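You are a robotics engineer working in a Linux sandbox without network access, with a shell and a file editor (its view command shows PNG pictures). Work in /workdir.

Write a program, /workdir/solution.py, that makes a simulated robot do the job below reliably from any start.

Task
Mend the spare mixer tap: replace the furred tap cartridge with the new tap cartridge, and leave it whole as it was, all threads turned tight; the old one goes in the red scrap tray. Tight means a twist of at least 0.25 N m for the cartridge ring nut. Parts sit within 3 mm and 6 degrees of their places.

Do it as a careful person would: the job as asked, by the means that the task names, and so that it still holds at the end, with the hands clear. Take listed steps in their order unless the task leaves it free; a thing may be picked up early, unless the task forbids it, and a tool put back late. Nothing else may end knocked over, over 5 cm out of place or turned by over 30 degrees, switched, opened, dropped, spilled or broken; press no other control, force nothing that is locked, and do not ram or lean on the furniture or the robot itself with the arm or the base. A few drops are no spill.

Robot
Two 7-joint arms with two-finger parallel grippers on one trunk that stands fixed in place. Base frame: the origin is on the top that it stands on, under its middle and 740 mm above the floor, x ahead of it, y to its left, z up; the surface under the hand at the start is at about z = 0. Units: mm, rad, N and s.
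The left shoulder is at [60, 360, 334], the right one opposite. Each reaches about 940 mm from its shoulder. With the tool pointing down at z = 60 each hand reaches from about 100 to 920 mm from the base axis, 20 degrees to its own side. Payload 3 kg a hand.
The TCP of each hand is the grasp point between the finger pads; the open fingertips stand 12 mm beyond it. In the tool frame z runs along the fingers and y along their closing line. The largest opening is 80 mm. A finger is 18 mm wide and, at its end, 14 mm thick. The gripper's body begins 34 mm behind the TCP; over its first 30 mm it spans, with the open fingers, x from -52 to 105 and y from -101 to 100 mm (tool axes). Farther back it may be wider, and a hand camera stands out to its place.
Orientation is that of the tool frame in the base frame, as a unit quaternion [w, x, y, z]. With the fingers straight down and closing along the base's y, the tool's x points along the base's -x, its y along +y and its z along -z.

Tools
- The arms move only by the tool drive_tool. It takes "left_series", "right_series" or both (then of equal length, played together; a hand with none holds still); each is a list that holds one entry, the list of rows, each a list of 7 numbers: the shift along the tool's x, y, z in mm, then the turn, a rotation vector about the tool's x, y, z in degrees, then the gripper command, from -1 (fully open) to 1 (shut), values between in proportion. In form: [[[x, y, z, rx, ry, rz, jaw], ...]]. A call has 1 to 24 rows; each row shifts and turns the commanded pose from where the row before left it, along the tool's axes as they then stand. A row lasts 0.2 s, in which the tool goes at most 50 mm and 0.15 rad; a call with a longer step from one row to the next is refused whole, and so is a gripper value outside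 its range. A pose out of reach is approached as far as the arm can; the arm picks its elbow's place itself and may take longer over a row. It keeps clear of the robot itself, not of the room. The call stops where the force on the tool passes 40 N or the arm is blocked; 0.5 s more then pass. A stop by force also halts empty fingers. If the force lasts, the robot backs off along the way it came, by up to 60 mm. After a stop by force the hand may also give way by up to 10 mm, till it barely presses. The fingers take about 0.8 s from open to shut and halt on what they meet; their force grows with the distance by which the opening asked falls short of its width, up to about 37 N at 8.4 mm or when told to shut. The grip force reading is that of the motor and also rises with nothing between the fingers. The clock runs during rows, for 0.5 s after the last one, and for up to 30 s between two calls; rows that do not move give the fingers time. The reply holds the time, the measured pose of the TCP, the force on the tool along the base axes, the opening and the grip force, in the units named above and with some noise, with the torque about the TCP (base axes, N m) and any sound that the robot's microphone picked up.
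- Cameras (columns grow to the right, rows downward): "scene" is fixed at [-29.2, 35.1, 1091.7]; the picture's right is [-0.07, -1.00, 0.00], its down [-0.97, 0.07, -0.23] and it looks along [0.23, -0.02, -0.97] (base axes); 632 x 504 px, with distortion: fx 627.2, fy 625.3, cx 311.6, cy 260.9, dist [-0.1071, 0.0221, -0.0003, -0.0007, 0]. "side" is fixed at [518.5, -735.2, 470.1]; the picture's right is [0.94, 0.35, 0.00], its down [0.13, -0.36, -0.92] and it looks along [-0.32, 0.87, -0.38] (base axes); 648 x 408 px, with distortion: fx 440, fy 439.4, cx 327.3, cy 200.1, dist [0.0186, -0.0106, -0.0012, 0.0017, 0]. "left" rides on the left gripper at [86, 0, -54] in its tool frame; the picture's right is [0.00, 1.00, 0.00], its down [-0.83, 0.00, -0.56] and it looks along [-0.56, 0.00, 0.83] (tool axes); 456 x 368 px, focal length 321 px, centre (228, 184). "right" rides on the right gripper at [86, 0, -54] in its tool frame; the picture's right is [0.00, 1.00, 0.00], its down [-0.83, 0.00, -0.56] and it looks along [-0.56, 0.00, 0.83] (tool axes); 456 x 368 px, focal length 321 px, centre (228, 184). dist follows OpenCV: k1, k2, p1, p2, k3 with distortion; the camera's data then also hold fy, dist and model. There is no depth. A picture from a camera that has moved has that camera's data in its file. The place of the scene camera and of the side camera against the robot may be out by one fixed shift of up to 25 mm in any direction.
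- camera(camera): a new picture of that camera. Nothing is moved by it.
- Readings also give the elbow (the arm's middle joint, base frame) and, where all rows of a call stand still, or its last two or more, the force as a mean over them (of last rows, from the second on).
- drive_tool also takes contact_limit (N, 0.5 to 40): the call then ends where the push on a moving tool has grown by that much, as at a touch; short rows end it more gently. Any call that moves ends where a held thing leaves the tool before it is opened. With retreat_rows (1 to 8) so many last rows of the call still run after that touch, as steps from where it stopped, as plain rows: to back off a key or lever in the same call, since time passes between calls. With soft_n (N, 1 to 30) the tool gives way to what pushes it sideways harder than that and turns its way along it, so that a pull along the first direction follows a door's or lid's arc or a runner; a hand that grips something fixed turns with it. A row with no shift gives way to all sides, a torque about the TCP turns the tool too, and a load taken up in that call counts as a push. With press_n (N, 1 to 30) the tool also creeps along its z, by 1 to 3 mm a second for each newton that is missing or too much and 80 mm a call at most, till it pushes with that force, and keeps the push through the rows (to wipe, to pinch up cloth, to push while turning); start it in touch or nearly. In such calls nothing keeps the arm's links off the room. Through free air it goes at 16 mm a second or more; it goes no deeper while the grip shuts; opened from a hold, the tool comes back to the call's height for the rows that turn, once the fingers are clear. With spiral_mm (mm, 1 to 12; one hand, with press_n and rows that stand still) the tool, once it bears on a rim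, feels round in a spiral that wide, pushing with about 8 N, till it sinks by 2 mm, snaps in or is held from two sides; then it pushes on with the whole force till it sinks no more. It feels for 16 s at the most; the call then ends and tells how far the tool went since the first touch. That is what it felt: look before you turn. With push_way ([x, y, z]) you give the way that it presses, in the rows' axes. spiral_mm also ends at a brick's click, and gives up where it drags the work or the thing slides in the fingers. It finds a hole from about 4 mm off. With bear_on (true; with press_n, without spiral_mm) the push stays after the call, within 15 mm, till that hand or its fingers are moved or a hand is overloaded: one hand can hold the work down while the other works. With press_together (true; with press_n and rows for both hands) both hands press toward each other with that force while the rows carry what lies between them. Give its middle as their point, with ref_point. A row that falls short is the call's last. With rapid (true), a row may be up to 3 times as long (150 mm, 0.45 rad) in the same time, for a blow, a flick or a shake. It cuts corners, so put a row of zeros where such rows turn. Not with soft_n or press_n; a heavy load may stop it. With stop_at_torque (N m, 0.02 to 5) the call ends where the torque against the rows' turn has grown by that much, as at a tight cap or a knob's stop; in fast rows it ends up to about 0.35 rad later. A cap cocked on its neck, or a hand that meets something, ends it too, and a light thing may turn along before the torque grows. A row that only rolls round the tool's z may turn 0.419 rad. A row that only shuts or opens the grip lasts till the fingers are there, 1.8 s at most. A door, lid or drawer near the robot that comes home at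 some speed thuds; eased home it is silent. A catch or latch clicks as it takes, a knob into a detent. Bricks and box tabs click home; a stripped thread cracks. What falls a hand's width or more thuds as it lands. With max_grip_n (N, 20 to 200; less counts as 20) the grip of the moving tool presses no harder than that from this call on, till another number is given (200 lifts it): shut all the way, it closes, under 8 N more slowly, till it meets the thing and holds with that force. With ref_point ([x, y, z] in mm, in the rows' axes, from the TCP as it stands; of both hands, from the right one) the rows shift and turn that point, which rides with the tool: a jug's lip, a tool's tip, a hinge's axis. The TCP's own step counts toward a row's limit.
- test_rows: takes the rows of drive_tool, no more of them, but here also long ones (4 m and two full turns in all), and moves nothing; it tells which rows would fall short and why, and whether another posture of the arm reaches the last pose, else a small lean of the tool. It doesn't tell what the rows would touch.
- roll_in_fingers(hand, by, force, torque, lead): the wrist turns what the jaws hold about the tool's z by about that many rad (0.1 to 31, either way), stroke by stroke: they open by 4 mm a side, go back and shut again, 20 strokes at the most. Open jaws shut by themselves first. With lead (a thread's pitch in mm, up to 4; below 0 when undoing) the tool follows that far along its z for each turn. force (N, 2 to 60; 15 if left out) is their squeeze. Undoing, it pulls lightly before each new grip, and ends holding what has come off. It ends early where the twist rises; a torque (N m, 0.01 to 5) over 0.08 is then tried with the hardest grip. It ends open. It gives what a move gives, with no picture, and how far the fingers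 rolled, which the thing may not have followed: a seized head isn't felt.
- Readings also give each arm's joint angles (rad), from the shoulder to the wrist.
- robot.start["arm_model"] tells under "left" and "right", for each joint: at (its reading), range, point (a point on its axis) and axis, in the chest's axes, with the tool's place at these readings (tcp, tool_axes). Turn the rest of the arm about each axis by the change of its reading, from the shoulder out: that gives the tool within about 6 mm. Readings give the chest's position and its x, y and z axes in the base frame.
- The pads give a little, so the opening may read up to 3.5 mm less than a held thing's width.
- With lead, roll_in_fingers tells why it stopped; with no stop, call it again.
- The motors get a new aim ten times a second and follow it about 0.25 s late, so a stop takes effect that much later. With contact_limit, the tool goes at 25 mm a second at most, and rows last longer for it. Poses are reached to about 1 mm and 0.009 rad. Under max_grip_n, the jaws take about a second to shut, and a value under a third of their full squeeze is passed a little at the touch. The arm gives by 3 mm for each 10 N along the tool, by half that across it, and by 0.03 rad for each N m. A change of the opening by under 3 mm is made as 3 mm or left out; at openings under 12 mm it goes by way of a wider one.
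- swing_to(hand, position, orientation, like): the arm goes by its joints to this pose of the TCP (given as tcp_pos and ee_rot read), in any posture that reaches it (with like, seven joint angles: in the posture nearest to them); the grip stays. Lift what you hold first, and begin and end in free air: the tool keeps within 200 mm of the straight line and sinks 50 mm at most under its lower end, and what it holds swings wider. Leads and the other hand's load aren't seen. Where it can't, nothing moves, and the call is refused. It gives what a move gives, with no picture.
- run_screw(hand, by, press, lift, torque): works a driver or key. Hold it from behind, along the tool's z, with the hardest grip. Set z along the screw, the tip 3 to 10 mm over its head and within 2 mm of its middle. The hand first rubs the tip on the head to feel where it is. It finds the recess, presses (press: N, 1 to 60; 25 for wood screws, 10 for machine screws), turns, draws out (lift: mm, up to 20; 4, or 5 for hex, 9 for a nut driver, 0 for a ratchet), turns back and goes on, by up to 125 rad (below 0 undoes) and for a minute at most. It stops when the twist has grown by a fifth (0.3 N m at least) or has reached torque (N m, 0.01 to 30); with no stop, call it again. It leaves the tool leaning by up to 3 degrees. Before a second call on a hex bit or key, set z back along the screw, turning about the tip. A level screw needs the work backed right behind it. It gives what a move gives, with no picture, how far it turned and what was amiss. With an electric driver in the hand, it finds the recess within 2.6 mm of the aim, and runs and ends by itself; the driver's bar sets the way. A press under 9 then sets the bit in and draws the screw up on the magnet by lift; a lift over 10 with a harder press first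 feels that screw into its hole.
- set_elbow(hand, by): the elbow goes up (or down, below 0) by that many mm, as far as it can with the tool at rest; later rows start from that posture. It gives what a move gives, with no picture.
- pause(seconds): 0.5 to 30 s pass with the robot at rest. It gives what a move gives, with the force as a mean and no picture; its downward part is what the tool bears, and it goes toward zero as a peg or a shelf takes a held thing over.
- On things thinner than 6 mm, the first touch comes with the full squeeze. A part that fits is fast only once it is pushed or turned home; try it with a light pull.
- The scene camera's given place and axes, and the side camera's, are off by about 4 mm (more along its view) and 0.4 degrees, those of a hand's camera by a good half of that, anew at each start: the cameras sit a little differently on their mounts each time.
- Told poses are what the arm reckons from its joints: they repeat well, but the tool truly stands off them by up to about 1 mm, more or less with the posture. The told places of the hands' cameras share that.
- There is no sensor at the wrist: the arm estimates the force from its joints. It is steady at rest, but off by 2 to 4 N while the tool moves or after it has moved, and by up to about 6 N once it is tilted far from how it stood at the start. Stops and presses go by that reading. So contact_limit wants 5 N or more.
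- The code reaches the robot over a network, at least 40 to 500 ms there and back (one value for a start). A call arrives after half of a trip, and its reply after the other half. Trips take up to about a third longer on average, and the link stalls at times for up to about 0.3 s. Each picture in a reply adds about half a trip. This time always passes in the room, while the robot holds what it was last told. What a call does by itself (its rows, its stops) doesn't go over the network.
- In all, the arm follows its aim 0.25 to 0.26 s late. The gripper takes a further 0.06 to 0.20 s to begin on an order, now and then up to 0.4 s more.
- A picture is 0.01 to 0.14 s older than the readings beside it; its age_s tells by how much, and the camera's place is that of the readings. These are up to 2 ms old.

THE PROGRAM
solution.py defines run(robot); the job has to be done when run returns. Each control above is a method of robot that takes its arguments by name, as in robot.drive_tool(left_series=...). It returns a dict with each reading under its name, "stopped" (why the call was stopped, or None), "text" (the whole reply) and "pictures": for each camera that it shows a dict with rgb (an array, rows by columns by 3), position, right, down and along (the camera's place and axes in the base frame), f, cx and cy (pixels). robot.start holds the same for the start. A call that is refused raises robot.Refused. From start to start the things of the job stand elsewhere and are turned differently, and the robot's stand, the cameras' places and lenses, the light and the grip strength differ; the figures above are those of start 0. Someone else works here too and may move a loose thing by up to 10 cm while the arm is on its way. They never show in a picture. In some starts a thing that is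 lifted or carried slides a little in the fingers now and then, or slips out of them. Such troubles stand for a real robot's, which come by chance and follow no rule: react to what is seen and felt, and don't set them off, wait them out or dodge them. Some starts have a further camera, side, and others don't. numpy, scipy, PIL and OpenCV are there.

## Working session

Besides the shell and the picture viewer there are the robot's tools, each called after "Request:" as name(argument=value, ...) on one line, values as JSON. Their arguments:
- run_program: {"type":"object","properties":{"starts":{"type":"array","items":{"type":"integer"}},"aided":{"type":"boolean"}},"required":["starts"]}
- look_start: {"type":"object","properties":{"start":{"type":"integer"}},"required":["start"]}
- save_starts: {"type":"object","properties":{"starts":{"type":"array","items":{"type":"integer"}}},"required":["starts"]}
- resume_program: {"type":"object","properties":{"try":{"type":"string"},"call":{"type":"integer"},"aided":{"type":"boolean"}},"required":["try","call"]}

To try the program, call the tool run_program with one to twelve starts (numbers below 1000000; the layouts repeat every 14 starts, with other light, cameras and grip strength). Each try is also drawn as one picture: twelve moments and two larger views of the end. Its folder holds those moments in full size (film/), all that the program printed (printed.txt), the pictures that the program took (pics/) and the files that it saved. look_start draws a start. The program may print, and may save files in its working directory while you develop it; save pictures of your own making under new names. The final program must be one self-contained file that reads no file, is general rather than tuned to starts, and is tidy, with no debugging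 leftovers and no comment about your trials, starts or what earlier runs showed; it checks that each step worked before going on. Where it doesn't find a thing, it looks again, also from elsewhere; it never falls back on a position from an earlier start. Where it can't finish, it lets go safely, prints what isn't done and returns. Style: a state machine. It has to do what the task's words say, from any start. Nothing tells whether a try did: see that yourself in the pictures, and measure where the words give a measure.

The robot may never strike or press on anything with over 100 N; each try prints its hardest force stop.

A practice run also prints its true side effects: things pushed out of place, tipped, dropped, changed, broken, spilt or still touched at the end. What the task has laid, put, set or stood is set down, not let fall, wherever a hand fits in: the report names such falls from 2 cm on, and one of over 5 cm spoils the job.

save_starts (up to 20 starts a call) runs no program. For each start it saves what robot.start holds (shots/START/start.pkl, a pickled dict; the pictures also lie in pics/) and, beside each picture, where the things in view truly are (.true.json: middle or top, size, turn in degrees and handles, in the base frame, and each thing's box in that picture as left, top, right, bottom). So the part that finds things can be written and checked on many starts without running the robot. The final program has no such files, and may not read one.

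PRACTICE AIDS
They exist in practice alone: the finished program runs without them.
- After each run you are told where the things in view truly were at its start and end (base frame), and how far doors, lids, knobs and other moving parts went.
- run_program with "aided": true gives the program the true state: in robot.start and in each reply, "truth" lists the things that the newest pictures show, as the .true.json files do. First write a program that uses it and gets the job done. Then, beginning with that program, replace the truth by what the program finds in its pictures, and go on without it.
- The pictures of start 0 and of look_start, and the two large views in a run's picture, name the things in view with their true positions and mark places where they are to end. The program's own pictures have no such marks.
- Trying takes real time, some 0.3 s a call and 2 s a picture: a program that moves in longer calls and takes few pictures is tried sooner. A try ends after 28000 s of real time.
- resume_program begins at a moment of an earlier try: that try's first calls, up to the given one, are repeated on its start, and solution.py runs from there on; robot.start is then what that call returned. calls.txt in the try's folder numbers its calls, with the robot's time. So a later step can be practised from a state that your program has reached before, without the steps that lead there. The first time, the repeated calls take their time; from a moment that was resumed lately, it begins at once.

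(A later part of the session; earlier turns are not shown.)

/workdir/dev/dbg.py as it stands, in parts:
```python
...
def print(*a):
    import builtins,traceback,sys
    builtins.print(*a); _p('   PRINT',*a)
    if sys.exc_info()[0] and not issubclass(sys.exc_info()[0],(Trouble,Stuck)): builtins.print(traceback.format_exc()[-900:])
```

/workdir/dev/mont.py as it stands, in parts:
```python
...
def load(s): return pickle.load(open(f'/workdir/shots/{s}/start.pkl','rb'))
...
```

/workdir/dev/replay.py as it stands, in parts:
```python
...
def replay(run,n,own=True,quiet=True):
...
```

Request:
run_program(starts=[319,109,324,326,327,333])

```text
start 319: the program ran to its end; ended at 1146 s after 655 calls; force stops 0; side effects: none; picture: runs/095_start319/film.png
truly, at the start (base frame, mm): new tap cartridge middle [280.0, 215.0, 34.0], turned -126.0 degrees; cartridge ring nut middle [354.0, 339.0, 96.0], turned 135.0 degrees; mixer lever middle [377.0, 363.0, 129.0], turned 135.0 degrees; scrap dish top [158.0, 157.0, 4.0], turned -112.0 degrees; leaflet middle [417.0, 32.0, 133.0], turned -151.0 degrees
truly, at the end (base frame, mm): new tap cartridge middle [354.0, 339.0, 95.0], turned -129.0 degrees; cartridge ring nut middle [354.0, 339.0, 96.0], turned -104.0 degrees; mixer lever middle [377.0, 364.0, 129.0], turned 136.0 degrees; furred tap cartridge middle [155.0, 162.0, 38.0], turned 72.0 degrees; scrap dish top [158.0, 157.0, 4.0], turned -112.0 degrees; third socket switch middle [356.0, -434.0, 287.0], turned to -7.0 degrees (shut -7.0, open 7.0); fourth socket switch middle [335.0, -455.0, 287.0], turned to 7.0 degrees (shut -7.0, open 7.0); leaflet middle [417.0, 32.0, 133.0], turned -151.0 degrees
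truly, parts that move: third socket switch turns from -7 (shut) to 7 (open) degrees: -7 at the start, -7 to -7 on the way, -7 at the end; fourth socket switch turns from -7 (shut) to 7 (open) degrees: 7 at the start, 7 to 7 on the way, 7 at the end; hobby tool box lid turns from 0 (shut) to 105 (open) degrees: -0 at the start, -0 to -0 on the way, -0 at the end
park: the part has slipped
Looking for the lever.
mount: the part has slipped
Looking for the new cartridge.
Looking for the new cartridge.
The lever does not go on; taking it anew.
Looking for the lever.
Looking for the lever.
Looking for the lever.
mount: the part has slipped
Looking for the lever.
Looking for the lever.
Looking for the lever.
The tap has its new cartridge, and the old one is in the scrap tray.

start 109: the program ran to its end; ended at 1613 s after 794 calls; force stops 1, the hardest at 40 N; side effects: none; picture: runs/095_start109/film.png
truly, at the start (base frame, mm): new tap cartridge middle [280.0, 215.0, 34.0], turned -126.0 degrees; cartridge ring nut middle [354.0, 339.0, 96.0], turned 135.0 degrees; mixer lever middle [377.0, 363.0, 129.0], turned 135.0 degrees; scrap dish top [158.0, 157.0, 4.0], turned -112.0 degrees; leaflet middle [417.0, 32.0, 133.0], turned -151.0 degrees; hobby tool box lid middle [901.0, 287.0, 167.0], turned to -0.0 degrees (shut 0.0, open 105.0)
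truly, at the end (base frame, mm): new tap cartridge middle [354.0, 339.0, 95.0], turned -81.0 degrees; cartridge ring nut middle [354.0, 339.0, 96.0], turned 146.0 degrees; mixer lever middle [170.0, 214.0, 22.0], turned 177.0 degrees; furred tap cartridge middle [164.0, 134.0, 38.0], turned 133.0 degrees; scrap dish top [154.0, 159.0, 4.0], turned -111.0 degrees; third socket switch middle [356.0, -434.0, 287.0], turned to -7.0 degrees (shut -7.0, open 7.0); leaflet middle [417.0, 32.0, 133.0], turned -151.0 degrees; fourth socket switch middle [335.0, -455.0, 287.0], turned to 7.0 degrees (shut -7.0, open 7.0)
truly, parts that move: hobby tool box lid turns from 0 (shut) to 105 (open) degrees: -0 at the start, -0 to -0 on the way, -0 at the end; third socket switch turns from -7 (shut) to 7 (open) degrees: -7 at the start, -7 to -7 on the way, -7 at the end; fourth socket switch turns from -7 (shut) to 7 (open) degrees: 7 at the start, 7 to 7 on the way, 7 at the end
park: the part has slipped
Looking for the lever.
fetch: the part has slipped
Looking for the ring nut.
Looking for the ring nut.
Looking for the lever.
Looking for the lever.
Neither hand can get at what looks like the lever.
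Looking for the lever.
Neither hand can get at what looks like the lever.
Looking for the lever.
Neither hand can get at what looks like the lever.
Looking for the lever.
Neither hand can get at what looks like the lever.
Looking for the lever.
Neither hand can get at what looks like the lever.
Looking for the lever.
Neither hand can get at what looks like the lever.
Looking for the lever.
Giving up: the lever is nowhere to be found within reach.
Not done: the lever is not fitted

start 324: the program ran to its end; ended at 650 s after 429 calls; force stops 0; side effects: none; picture: runs/095_start324/film.png
truly, at the start (base frame, mm): new tap cartridge middle [336.0, 303.0, 34.0], turned -82.0 degrees; cartridge ring nut middle [210.0, 290.0, 96.0], turned -180.0 degrees; mixer lever middle [210.0, 324.0, 129.0], turned -180.0 degrees; scrap dish top [205.0, -210.0, 4.0], turned -90.0 degrees; hobby tool box lid middle [634.0, 640.0, 167.0], turned to -0.0 degrees (shut 0.0, open 105.0); leaflet middle [547.0, 103.0, 133.0], turned -82.0 degrees; hobby tool box middle [635.0, 640.0, 62.0], turned -90.0 degrees; third socket switch middle [759.0, -255.0, 287.0], turned to -7.0 degrees (shut -7.0, open 7.0); fourth socket switch middle [759.0, -285.0, 287.0], turned to 7.0 degrees (shut -7.0, open 7.0)
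truly, at the end (base frame, mm): new tap cartridge middle [210.0, 290.0, 95.0], turned -173.0 degrees; cartridge ring nut middle [210.0, 290.0, 96.0], turned -114.0 degrees; mixer lever middle [210.0, 324.0, 129.0], turned -179.0 degrees; furred tap cartridge middle [195.0, -218.0, 38.0], turned 84.0 degrees; scrap dish top [205.0, -210.0, 4.0], turned -90.0 degrees; fourth socket switch middle [759.0, -285.0, 287.0], turned to 7.0 degrees (shut -7.0, open 7.0); third socket switch middle [759.0, -255.0, 287.0], turned to -7.0 degrees (shut -7.0, open 7.0)
truly, parts that move: hobby tool box lid turns from 0 (shut) to 105 (open) degrees: -0 at the start, -0 to -0 on the way, -0 at the end; third socket switch turns from -7 (shut) to 7 (open) degrees: -7 at the start, -7 to -7 on the way, -7 at the end; fourth socket switch turns from -7 (shut) to 7 (open) degrees: 7 at the start, 7 to 7 on the way, 7 at the end
The tap has its new cartridge, and the old one is in the scrap tray.

start 326: the program ran to its end; ended at 702 s after 423 calls; force stops 0; side effects: none; picture: runs/095_start326/film.png
truly, at the start (base frame, mm): new tap cartridge middle [216.0, 175.0, 34.0], turned -125.0 degrees; cartridge ring nut middle [210.0, 290.0, 96.0], turned 180.0 degrees; mixer lever middle [210.0, 324.0, 129.0], turned 180.0 degrees; scrap dish top [205.0, -210.0, 4.0], turned -90.0 degrees; leaflet middle [576.0, 159.0, 133.0], turned -79.0 degrees; hobby tool box lid middle [634.0, 640.0, 167.0], turned to -0.0 degrees (shut 0.0, open 105.0)
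truly, at the end (base frame, mm): new tap cartridge middle [210.0, 290.0, 95.0], turned -78.0 degrees; cartridge ring nut middle [210.0, 290.0, 96.0], turned -136.0 degrees; mixer lever middle [211.0, 324.0, 129.0], turned 179.0 degrees; furred tap cartridge middle [200.0, -220.0, 38.0], turned 119.0 degrees; scrap dish top [205.0, -210.0, 4.0], turned -90.0 degrees; fourth socket switch middle [758.0, -285.0, 287.0], turned to 7.0 degrees (shut -7.0, open 7.0); third socket switch middle [758.0, -255.0, 287.0], turned to -7.0 degrees (shut -7.0, open 7.0)
truly, parts that move: hobby tool box lid turns from 0 (shut) to 105 (open) degrees: -0 at the start, -0 to -0 on the way, -0 at the end; third socket switch turns from -7 (shut) to 7 (open) degrees: -7 at the start, -7 to -7 on the way, -7 at the end; fourth socket switch turns from -7 (shut) to 7 (open) degrees: 7 at the start, 7 to 7 on the way, 7 at the end
The tap has its new cartridge, and the old one is in the scrap tray.

start 327: the program ran to its end; ended at 626 s after 393 calls; force stops 0; side effects: none; picture: runs/095_start327/film.png
truly, at the start (base frame, mm): new tap cartridge middle [127.0, 31.0, 34.0], turned 96.0 degrees; cartridge ring nut middle [260.0, 240.0, 96.0], turned -180.0 degrees; mixer lever middle [260.0, 274.0, 129.0], turned -180.0 degrees; scrap dish top [255.0, -260.0, 4.0], turned -90.0 degrees; hobby tool box lid middle [684.0, 590.0, 167.0], turned to -0.0 degrees (shut 0.0, open 105.0); leaflet middle [632.0, 128.0, 133.0], turned -105.0 degrees; hobby tool box middle [685.0, 590.0, 62.0], turned -90.0 degrees; third socket switch middle [809.0, -305.0, 287.0], turned to -7.0 degrees (shut -7.0, open 7.0); fourth socket switch middle [809.0, -335.0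, 287.0], turned to 7.0 degrees (shut -7.0, open 7.0)
truly, at the end (base frame, mm): new tap cartridge middle [260.0, 240.0, 95.0], turned -67.0 degrees; cartridge ring nut middle [260.0, 240.0, 96.0], turned -96.0 degrees; mixer lever middle [261.0, 274.0, 129.0], turned 179.0 degrees; furred tap cartridge middle [244.0, -262.0, 38.0], turned 141.0 degrees; scrap dish top [255.0, -260.0, 4.0], turned -90.0 degrees; fourth socket switch middle [809.0, -335.0, 287.0], turned to 7.0 degrees (shut -7.0, open 7.0); third socket switch middle [809.0, -305.0, 287.0], turned to -7.0 degrees (shut -7.0, open 7.0)
truly, parts that move: hobby tool box lid turns from 0 (shut) to 105 (open) degrees: -0 at the start, -0 to -0 on the way, -0 at the end; third socket switch turns from -7 (shut) to 7 (open) degrees: -7 at the start, -7 to -7 on the way, -7 at the end; fourth socket switch turns from -7 (shut) to 7 (open) degrees: 7 at the start, 7 to 7 on the way, 7 at the end
fetch: the part has slipped
Looking for the new cartridge.
mount: the part has slipped
Looking for the ring nut.
The tap has its new cartridge, and the old one is in the scrap tray.

start 333: the program ran to its end; ended at 589 s after 380 calls; force stops 0; side effects: none; picture: runs/095_start333/film.png
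truly, at the start (base frame, mm): new tap cartridge middle [280.0, 215.0, 34.0], turned -126.0 degrees; cartridge ring nut middle [354.0, 339.0, 96.0], turned 135.0 degrees; mixer lever middle [377.0, 363.0, 129.0], turned 135.0 degrees; scrap dish top [158.0, 157.0, 4.0], turned -112.0 degrees; leaflet middle [417.0, 32.0, 133.0], turned -151.0 degrees
truly, at the end (base frame, mm): new tap cartridge middle [354.0, 340.0, 95.0], turned -78.0 degrees; cartridge ring nut middle [354.0, 339.0, 97.0], turned -96.0 degrees; mixer lever middle [378.0, 363.0, 129.0], turned 134.0 degrees; furred tap cartridge middle [164.0, 167.0, 38.0], turned 73.0 degrees; scrap dish top [158.0, 157.0, 4.0], turned -112.0 degrees; leaflet middle [417.0, 32.0, 133.0], turned -151.0 degrees; third socket switch middle [356.0, -434.0, 287.0], turned to -7.0 degrees (shut -7.0, open 7.0)
truly, parts that move: third socket switch turns from -7 (shut) to 7 (open) degrees: -7 at the start, -7 to -7 on the way, -7 at the end; hobby tool box lid turns from 0 (shut) to 105 (open) degrees: -0 at the start, -0 to -0 on the way, -0 at the end
The tap has its new cartridge, and the old one is in the scrap tray.
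```

```bash
cd /workdir/runs; cat > /workdir/dev/rolls.py <<'EOF'
import pickle,glob,numpy as np,sys
for d in sorted(glob.glob(f'/workdir/runs/{sys.argv[1]}*/replay.pkl')):
    f=open(d,'rb'); pickle.load(f); g=0; out=[]
    while True:
        try: nm,kw,r=pickle.load(f)
        except EOFError: break
        g=max(g,r.get('left_gripper_force',0),r.get('right_gripper_force',0))
        if nm=='roll_in_fingers':
            h=kw['hand']; out.append(f"   q{np.round(r[h+'_joint angles'],3)[[2,3,6]].tolist()} z{r[h+'_tcp_pos'][2]} rolled {r.get('fingers rolled')} n{r.get('strokes')} {(r['stopped'] or '')[:70]}")
    print(d.split('/')[3],round(g)); print('\n'.join(out))
EOF
python3 /workdir/dev/rolls.py 095
```

```text
095_start109 43
   q[-0.824, 3.03, 0.101] z97.9 rolled 0.506 n1 
   q[-0.785, 3.032, 0.094] z98.6 rolled 0.506 n1 
   q[-0.728, 3.03, 0.204] z97.5 rolled 0.175 n1 the force on the tool passed its limit at 40 N (the readings are from 
   q[-0.661, 3.033, 0.361] z97.5 rolled 0.175 n2 the twist at the wrist rose to the torque asked for
095_start319 44
   q[-0.691, 3.03, 0.079] z98.0 rolled 0.506 n1 
   q[-0.826, 3.033, 0.127] z97.8 rolled 0.506 n1 
   q[-0.742, 3.032, 0.349] z97.5 rolled 0.175 n2 the twist at the wrist rose to the torque asked for
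095_start324 34
   q[0.286, 1.712, -1.361] z97.6 rolled 0.506 n1 
   q[0.346, 1.71, -1.306] z97.9 rolled 0.506 n1 
   q[0.382, 1.719, -1.375] z97.4 rolled 0.175 n2 the twist at the wrist rose to the torque asked for
095_start326 38
   q[0.269, 1.733, -1.349] z97.5 rolled 0.506 n1 
   q[0.34, 1.738, -1.309] z98.1 rolled 0.506 n1 
   q[0.382, 1.73, -1.398] z98.6 rolled 0.175 n2 the twist at the wrist rose to the torque asked for
095_start327 34
   q[0.007, 1.899, -1.333] z98.2 rolled 0.506 n1 
   q[0.127, 1.899, -1.26] z97.8 rolled 0.506 n1 
   q[0.201, 1.894, -1.475] z97.2 rolled 0.175 n2 the twist at the wrist rose to the torque asked for
095_start333 40
   q[0.977, 3.014, -0.616] z97.3 rolled 0.506 n1 
   q[0.81, 3.03, -0.571] z97.5 rolled 0.506 n1 
   q[0.773, 3.028, -0.534] z97.8 rolled 0.175 n2 the twist at the wrist rose to the torque asked for
```

```bash
cd /workdir/runs; for s in 109 319; do echo == $s; grep -E "^[0-9]+ t|PRINT|guesses|confirm|see_again" 095_start$s/dbg.txt | grep -v " pic " | cut -c1-170 | head -110; done
```

```text
== 109
0 t0 SURVEY  
12 t14 MEASURE_TAP  left
49 t44 FETCH lever left
    54 see_again True lever [352.2 338.2 113.5] h46 t0 share 0.45
58 t72 PARK lever left
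   PRINT park: the part has slipped
61 t78 RECOVER lever left
   PRINT Looking for the lever.
65 t84 SEARCH lever left
    70 guesses  [([267.0, 443.0, 21.0], 90)] share 0.01
    75 confirm  lever [267.4 443.4  20.7] h-106 t90 share 0.25
75 t102 UNSCREW ring nut left
144 t244 PARK ring nut left
155 t266 FETCH old cartridge left
    160 see_again True old cartridge [352.2 338.2  61. ] h46 t0 share 0.50
165 t284 SCRAP old cartridge left
180 t306 FETCH new cartridge left
    187 see_again True new cartridge [277.8 214.2   0. ] h1 t0 share 0.54
    190 see_again True new cartridge [278.2 214.5   0. ] h1 t0 share 0.55
194 t330 MOUNT new cartridge left
211 t357 FETCH ring nut left
    216 see_again True ring nut [571.5 345.4   0. ] h-9 t0 share 0.48
    219 see_again True ring nut [571.9 345.7   0. ] h-6 t0 share 0.45
   PRINT fetch: the part has slipped
224 t380 RECOVER ring nut left
   PRINT Looking for the ring nut.
228 t387 SEARCH ring nut left
    232 guesses  [([583.0, 323.0, 0.0], 0), ([559.0, 331.0, 25.0], 90), ([711.0, 455.0, 25.0], 90)] share 0.26
    236 confirm  ring nut [582.8 322.1   0. ] h4 t0 share 0.34
236 t398 FETCH ring nut left
    240 see_again True ring nut [583.  322.1   0. ] h5 t0 share 0.47
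    242 see_again False ring nut [583.  322.1   0. ] h5 t0 share 0.05
   PRINT Looking for the ring nut.
243 t414 SEARCH ring nut left
    249 guesses  [([525.0, 359.0, 0.0], 0), ([651.0, 152.0, 25.0], 90)] share 0.02
    253 confirm  ring nut [526.2 359.1   0. ] h3 t0 share 0.39
253 t429 FETCH ring nut left
    257 see_again True ring nut [526.2 359.3   0. ] h3 t0 share 0.50
    259 see_again True ring nut [526.6 359.3   0. ] h3 t0 share 0.41
263 t450 MOUNT ring nut left
280 t477 TIGHTEN ring nut left
365 t654 FETCH lever left
    371 see_again True lever [265.2 443.8  20.7] h-106 t90 share 0.35
    373 see_again True lever [267.7 443.3  20.7] h-107 t90 share 0.42
377 t674 MOUNT lever left
377 t674 PARK lever left
   PRINT Looking for the lever.
386 t692 SEARCH lever left
    390 guesses  [([312.0, 559.0, 27.0], 177), ([311.0, 565.0, 27.0], 177), ([172.0, 618.0, 21.0], 90)] share 0.28
    394 confirm  lever [318.6 565.   18.1] h-226 t88 share 0.31
394 t708 FETCH lever left
    398 see_again True lever [319.1 565.   18.1] h-226 t88 share 0.34
    400 see_again True lever [319.3 565.   18.1] h-226 t88 share 0.42
404 t727 MOUNT lever left
404 t727 PARK lever left
   PRINT Looking for the lever.
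413 t745 SEARCH lever left
    418 guesses  [([175.0, 625.0, 21.0], 90)] share 0.02
    418 confirm   share 0.02
    428 guesses  [([153.0, 202.0, 25.0], 90), ([261.0, 297.0, 21.0], 90), ([197.0, 178.0, 25.0], 90)] share 0.22
    432 confirm   share 0.16
    436 confirm   share -0.02
    441 confirm   share 0.01
    450 guesses  [([199.0, 641.0, 21.0], 90), ([144.0, 586.0, 21.0], 90), ([163.0, 603.0, 21.0], 90)] share 0.04
    454 confirm   share 0.16
    454 confirm   share 0.16
    454 confirm   share 0.16
    459 guesses  [([106.0, 552.0, 21.0], 90)] share 0.20
    459 confirm   share 0.20
    463 guesses  [([616.0, 547.0, 21.0], 90)] share -0.02
    468 confirm   share 0.02
    472 guesses  [] share 0.03
    482 guesses  [([56.0, 289.0, 21.0], 90), ([105.0, 446.0, 21.0], 90), ([82.0, 526.0, 21.0], 90)] share 0.19
    488 confirm   share 0.14
    488 confirm   share 0.14
    488 confirm   share 0.14
    496 guesses  [([167.0, 177.0, 4.0], 0)] share 0.23
    500 confirm  lever [167.3 177.9   4. ] h88 t0 share 0.34
500 t907 FETCH lever left
500 t907 SHIFT lever left
   PRINT Neither hand can get at what looks like the lever.
   PRINT Looking for the lever.
500 t907 SEARCH lever left
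    505 guesses  [([166.0, 179.0, 4.0], 0), ([166.0, 179.0, 4.0], 0), ([164.0, 116.0, 25.0], 90)] share 0.49
    510 confirm  lever [166.6 179.    4. ] h88 t0 share 0.46
510 t938 FETCH lever left
510 t938 SHIFT lever left
   PRINT Neither hand can get at what looks like the lever.
   PRINT Looking for the lever.
510 t938 SEARCH lever left
    514 guesses  [([166.0, 179.0, 4.0], 0), ([166.0, 179.0, 4.0], 0), ([157.0, 249.0, 21.0], 90)] share 0.47
    518 confirm  lever [167.1 178.7   4. ] h88 t0 share 0.45
518 t962 FETCH lever left
518 t962 SHIFT lever left
   PRINT Neither hand can get at what looks like the lever.
   PRINT Looking for the lever.
518 t962 SEARCH lever left
    522 guesses  [] share 0.14
    531 guesses  [([58.0, 285.0, 21.0], 90)] share 0.18
    556 confirm   share 0.12
    570 guesses  [] share 0.04
    575 guesses  [([298.0, 28.0, 21.0], 90), ([275.0, 36.0, 21.0], 90)] share 0.29
    575 confirm   share 0.29
    580 confirm   share 0.11
    586 guesses  [] share 0.13
    590 guesses  [] share 0.01
    595 guesses  [] share 0.12
    601 guesses  [([154.0, 117.0, 25.0], 90), ([207.0, 15.0, 27.0], 177)] share 0.07
    606 confirm  lever [156.8 116.1  24.7] h-24 t90 share 0.22
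606 t1141 FETCH lever left
== 319
0 t0 SURVEY  
12 t11 MEASURE_TAP  left
49 t36 FETCH lever left
    54 see_again True lever [354.2 340.  113.5] h45 t0 share 0.44
59 t58 PARK lever left
   PRINT park: the part has slipped
62 t64 RECOVER lever left
   PRINT Looking for the lever.
66 t69 SEARCH lever left
    70 guesses  [([191.0, 489.0, 27.0], 177)] share -0.05
    74 confirm  lever [184.2 491.6   0. ] h-231 t0 share 0.28
74 t78 UNSCREW ring nut left
145 t208 PARK ring nut left
156 t226 FETCH old cartridge left
    162 see_again True old cartridge [354.2 340.   61. ] h45 t0 share 0.56
166 t242 SCRAP old cartridge left
180 t259 FETCH new cartridge left
    187 see_again True new cartridge [280.5 216.2   0. ] h0 t0 share 0.55
    190 see_again True new cartridge [280.4 216.2   0. ] h0 t0 share 0.57
194 t280 MOUNT new cartridge left
   PRINT mount: the part has slipped
197 t284 RECOVER new cartridge left
   PRINT Looking for the new cartridge.
201 t289 SEARCH new cartridge left
    207 guesses  [([314.0, 262.0, 17.0], 90)] share 0.52
    211 confirm  new cartridge [313.7 261.   17.3] h-31 t90 share 0.43
211 t298 FETCH new cartridge left
    215 see_again True new cartridge [313.4 260.7  17.3] h-30 t90 share 0.54
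    218 see_again True new cartridge [313.4 260.3  17.3] h-30 t90 share 0.46
222 t316 MOUNT new cartridge left
222 t316 PARK new cartridge left
   PRINT Looking for the new cartridge.
232 t337 SEARCH new cartridge left
    236 guesses  [([361.0, 542.0, 0.0], 0), ([165.0, 610.0, 17.0], 90)] share 0.16
    240 confirm  new cartridge [361.1 542.3   0. ] h0 t0 share 0.48
240 t348 FETCH new cartridge left
    244 see_again True new cartridge [361.3 542.6   0. ] h-2 t0 share 0.55
    246 see_again True new cartridge [361.5 542.8   0. ] h-1 t0 share 0.55
250 t369 MOUNT new cartridge left
268 t394 FETCH ring nut left
    274 see_again True ring nut [550.1 349.8   0. ] h11 t0 share 0.49
    277 see_again True ring nut [549.9 349.8   0. ] h11 t0 share 0.44
281 t415 MOUNT ring nut left
294 t432 TIGHTEN ring nut left
371 t574 FETCH lever left
    377 see_again True lever [190.4 489.4   0. ] h-233 t0 share 0.25
    379 see_again True lever [178.  499.3   0. ] h-235 t0 share 0.25
385 t595 MOUNT lever left
385 t595 PARK lever left
397 t615 FETCH lever left
    402 see_again True lever [451.2 524.7   0. ] h-122 t0 share 0.29
    405 see_again True lever [450.2 523.9   0. ] h-123 t0 share 0.25
411 t638 MOUNT lever left
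   PRINT The lever does not go on; taking it anew.
457 t786 PARK lever left
   PRINT Looking for the lever.
469 t806 SEARCH lever left
    473 guesses  [([559.0, 351.0, 27.0], 177), ([722.0, 419.0, 21.0], 90), ([538.0, 210.0, 0.0], 0)] share 0.22
    478 confirm  lever [559.5 350.2  25.3] h-177 t175 share 0.43
478 t818 FETCH lever left
    483 see_again True lever [559.3 348.6  25.3] h-178 t175 share 0.46
    485 see_again True lever [559.9 346.   25.3] h-176 t175 share 0.29
491 t844 MOUNT lever left
491 t844 PARK lever left
   PRINT Looking for the lever.
501 t863 SEARCH lever left
    505 guesses  [([463.0, 552.0, 21.0], 90), ([463.0, 552.0, 21.0], 90), ([620.0, 465.0, 21.0], 90)] share 0.30
    509 confirm  lever [463.3 552.4  20.7] h-115 t90 share 0.29
509 t877 FETCH lever left
    513 see_again True lever [463.5 551.4  20.7] h-116 t90 share 0.46
    515 see_again True lever [463.6 551.7  20.7] h-115 t90 share 0.46
519 t897 MOUNT lever left
519 t897 PARK lever left
   PRINT Looking for the lever.
528 t914 SEARCH lever left
    532 guesses  [([374.0, 567.0, 0.0], 0), ([374.0, 567.0, 0.0], 0), ([175.0, 622.0, 21.0], 90)] share 0.49
    536 confirm  lever [374.8 566.7   0. ] h-255 t0 share 0.38
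536 t932 FETCH lever left
    540 see_again True lever [376. 563.   0.] h-255 t0 share 0.30
    542 see_again True lever [375.  566.7   0. ] h-255 t0 share 0.41
546 t951 MOUNT lever left
   PRINT mount: the part has slipped
548 t954 RECOVER lever left
   PRINT Looking for the lever.
552 t958 SEARCH lever left
    556 guesses  [([412.0, 513.0, 27.0], 177), ([188.0, 635.0, 21.0], 90), ([282.0, 720.0, 27.0], 177)] share 0.17
    560 confirm  lever [413.8 512.1  27.4] h-243 t177 share 0.37
560 t976 FETCH lever left
    565 see_again True lever [414.5 513.9  27.4] h-244 t177 share 0.37
    567 see_again True lever [414.5 513.9  27.4] h-244 t177 share 0.22
571 t1000 MOUNT lever left
571 t1000 PARK lever left
   PRINT Looking for the lever.
582 t1022 SEARCH lever left
    587 guesses  [([459.0, 544.0, 21.0], 90), ([459.0, 544.0, 21.0], 90), ([622.0, 464.0, 21.0], 90)] share 0.33
    591 confirm  lever [459.4 544.7  20.7] h-120 t90 share 0.34
591 t1037 FETCH lever left
    595 see_again True lever [459.2 544.   20.7] h-120 t90 share 0.47
    599 see_again True lever [459.4 544.   20.7] h-120 t90 share 0.49
603 t1060 MOUNT lever left
603 t1060 PARK lever left
   PRINT Looking for the lever.
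612 t1077 SEARCH lever left
    617 guesses  [([364.0, 565.0, -0.0], 0), ([188.0, 638.0, 21.0], 90)] share 0.15
    621 confirm  lever [364.4 564.5   0. ] h-234 t0 share 0.38
621 t1095 FETCH lever left
    625 see_again True lever [365.6 564.8   0. ] h-235 t0 share 0.45
    627 see_again True lever [365.2 564.9   0. ] h-235 t0 share 0.39
632 t1114 MOUNT lever left
648 t1137 INSPECT  left
```

View /workdir/runs/095_start109/film.png

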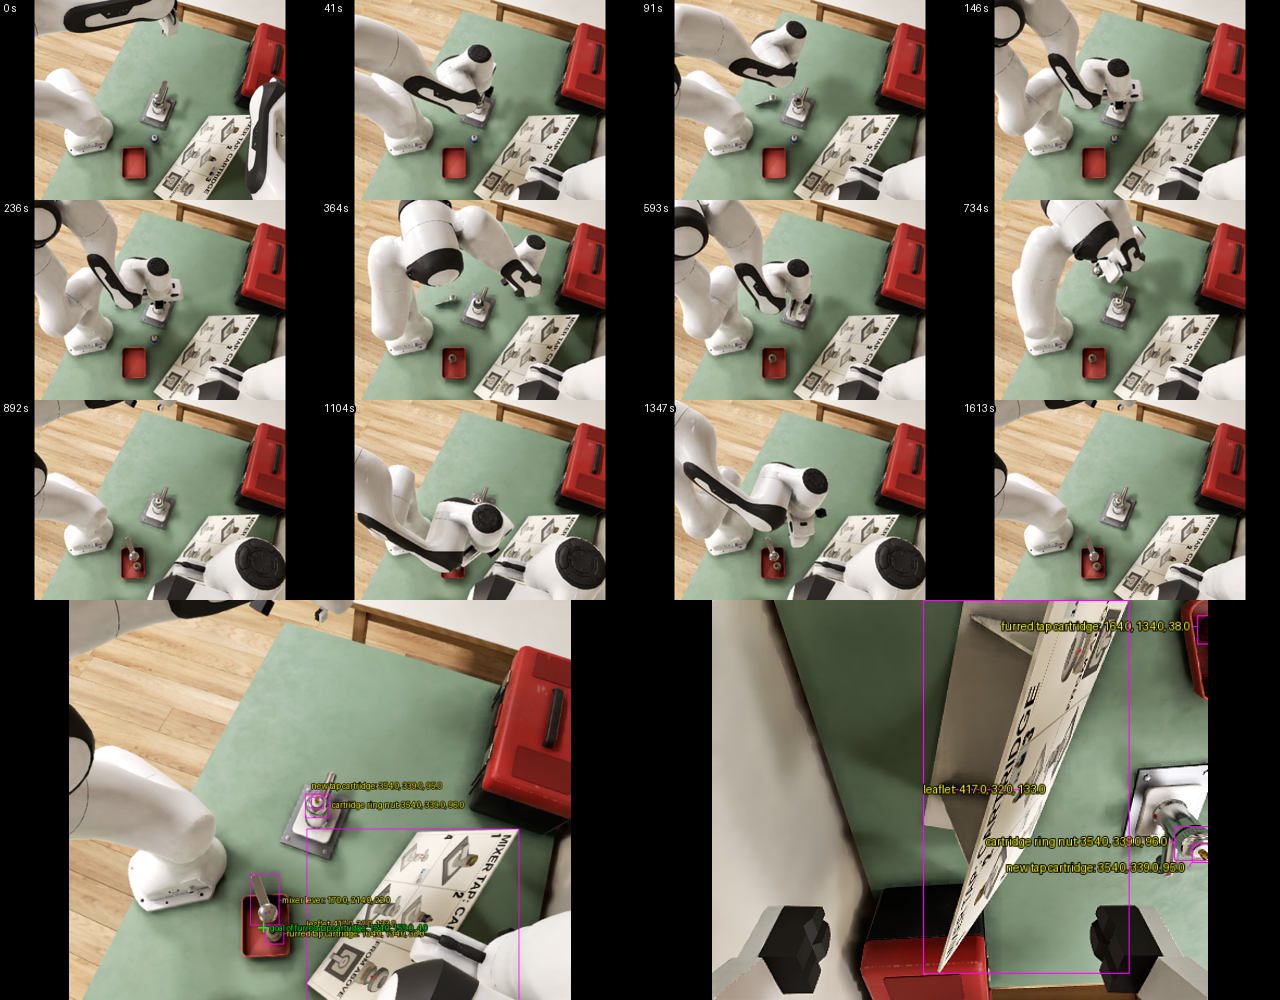

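```bash
cd /workdir; ls; ls dev dev/src; ls -d runs/* 2>/dev/null | tail -20; ls -d */ | head -30
```

```text
__pycache__
dev
pics
runs
shots
solution.py
start0
dev:
aft.py
blind.py
build.sh
c.sh
calls.py
dbg.py
dims.pkl
dims2.pkl
drop.py
drop2.py
ed.py
exp_roll.py
final_061.py
final_073.py
final_083.py
hand.py
k1.py
kin.py
lat.py
lat2.py
lg.py
lib0.py
lib1.py
log.py
m1.png
m2.png
m3.png
mk_mounts.py
mont.py
mounts.pkl
mounts3.pkl
p.py
pr.sh
probe.py
pv.py
rb.py
rel.py
replay.py
rolls.py
s.sh
sh.py
snap.py
spoil.py
spoil2.py
src
src_v1
src_v2
src_v3
src_v4
src_v5
src_v6
src_v7
src_v8
state301.py
stub.py
t0.py
t1.py
t10.py
t11.py
t12.py
t13.py
t14.py
t15.py
t16.py
t17.py
t18.py
t19.py
t2.py
t20.py
t21.py
t22.py
t23.py
t24.py
t25.py
t26.py
t27.py
t28.py
t29.py
t3.py
t30.py
t31.py
t32.py
t33.py
t34.py
t35.py
t36.py
t37.py
t4.py
t40.py
t41.py
t42.py
t43.py
t44.py
t5.py
t6.py
t7.py
t8.py
t9.py
x1.py
x2.py
x3.py
x4.py

dev/src:
a_head.py
b_view.py
c_parts.py
d_survey.py
e_motion.py
f_job.py
runs/091_start315
runs/091_start316
runs/091_start317
runs/091_start318
runs/091_start319
runs/091_start320
runs/091_start321
runs/091_start322
runs/091_start323
runs/092_start141
runs/092_start323
runs/092_start53
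runs/093_start319
runs/094_start319
runs/095_start109
runs/095_start319
runs/095_start324
runs/095_start326
runs/095_start327
runs/095_start333
__pycache__/
dev/
pics/
runs/
shots/
start0/
```

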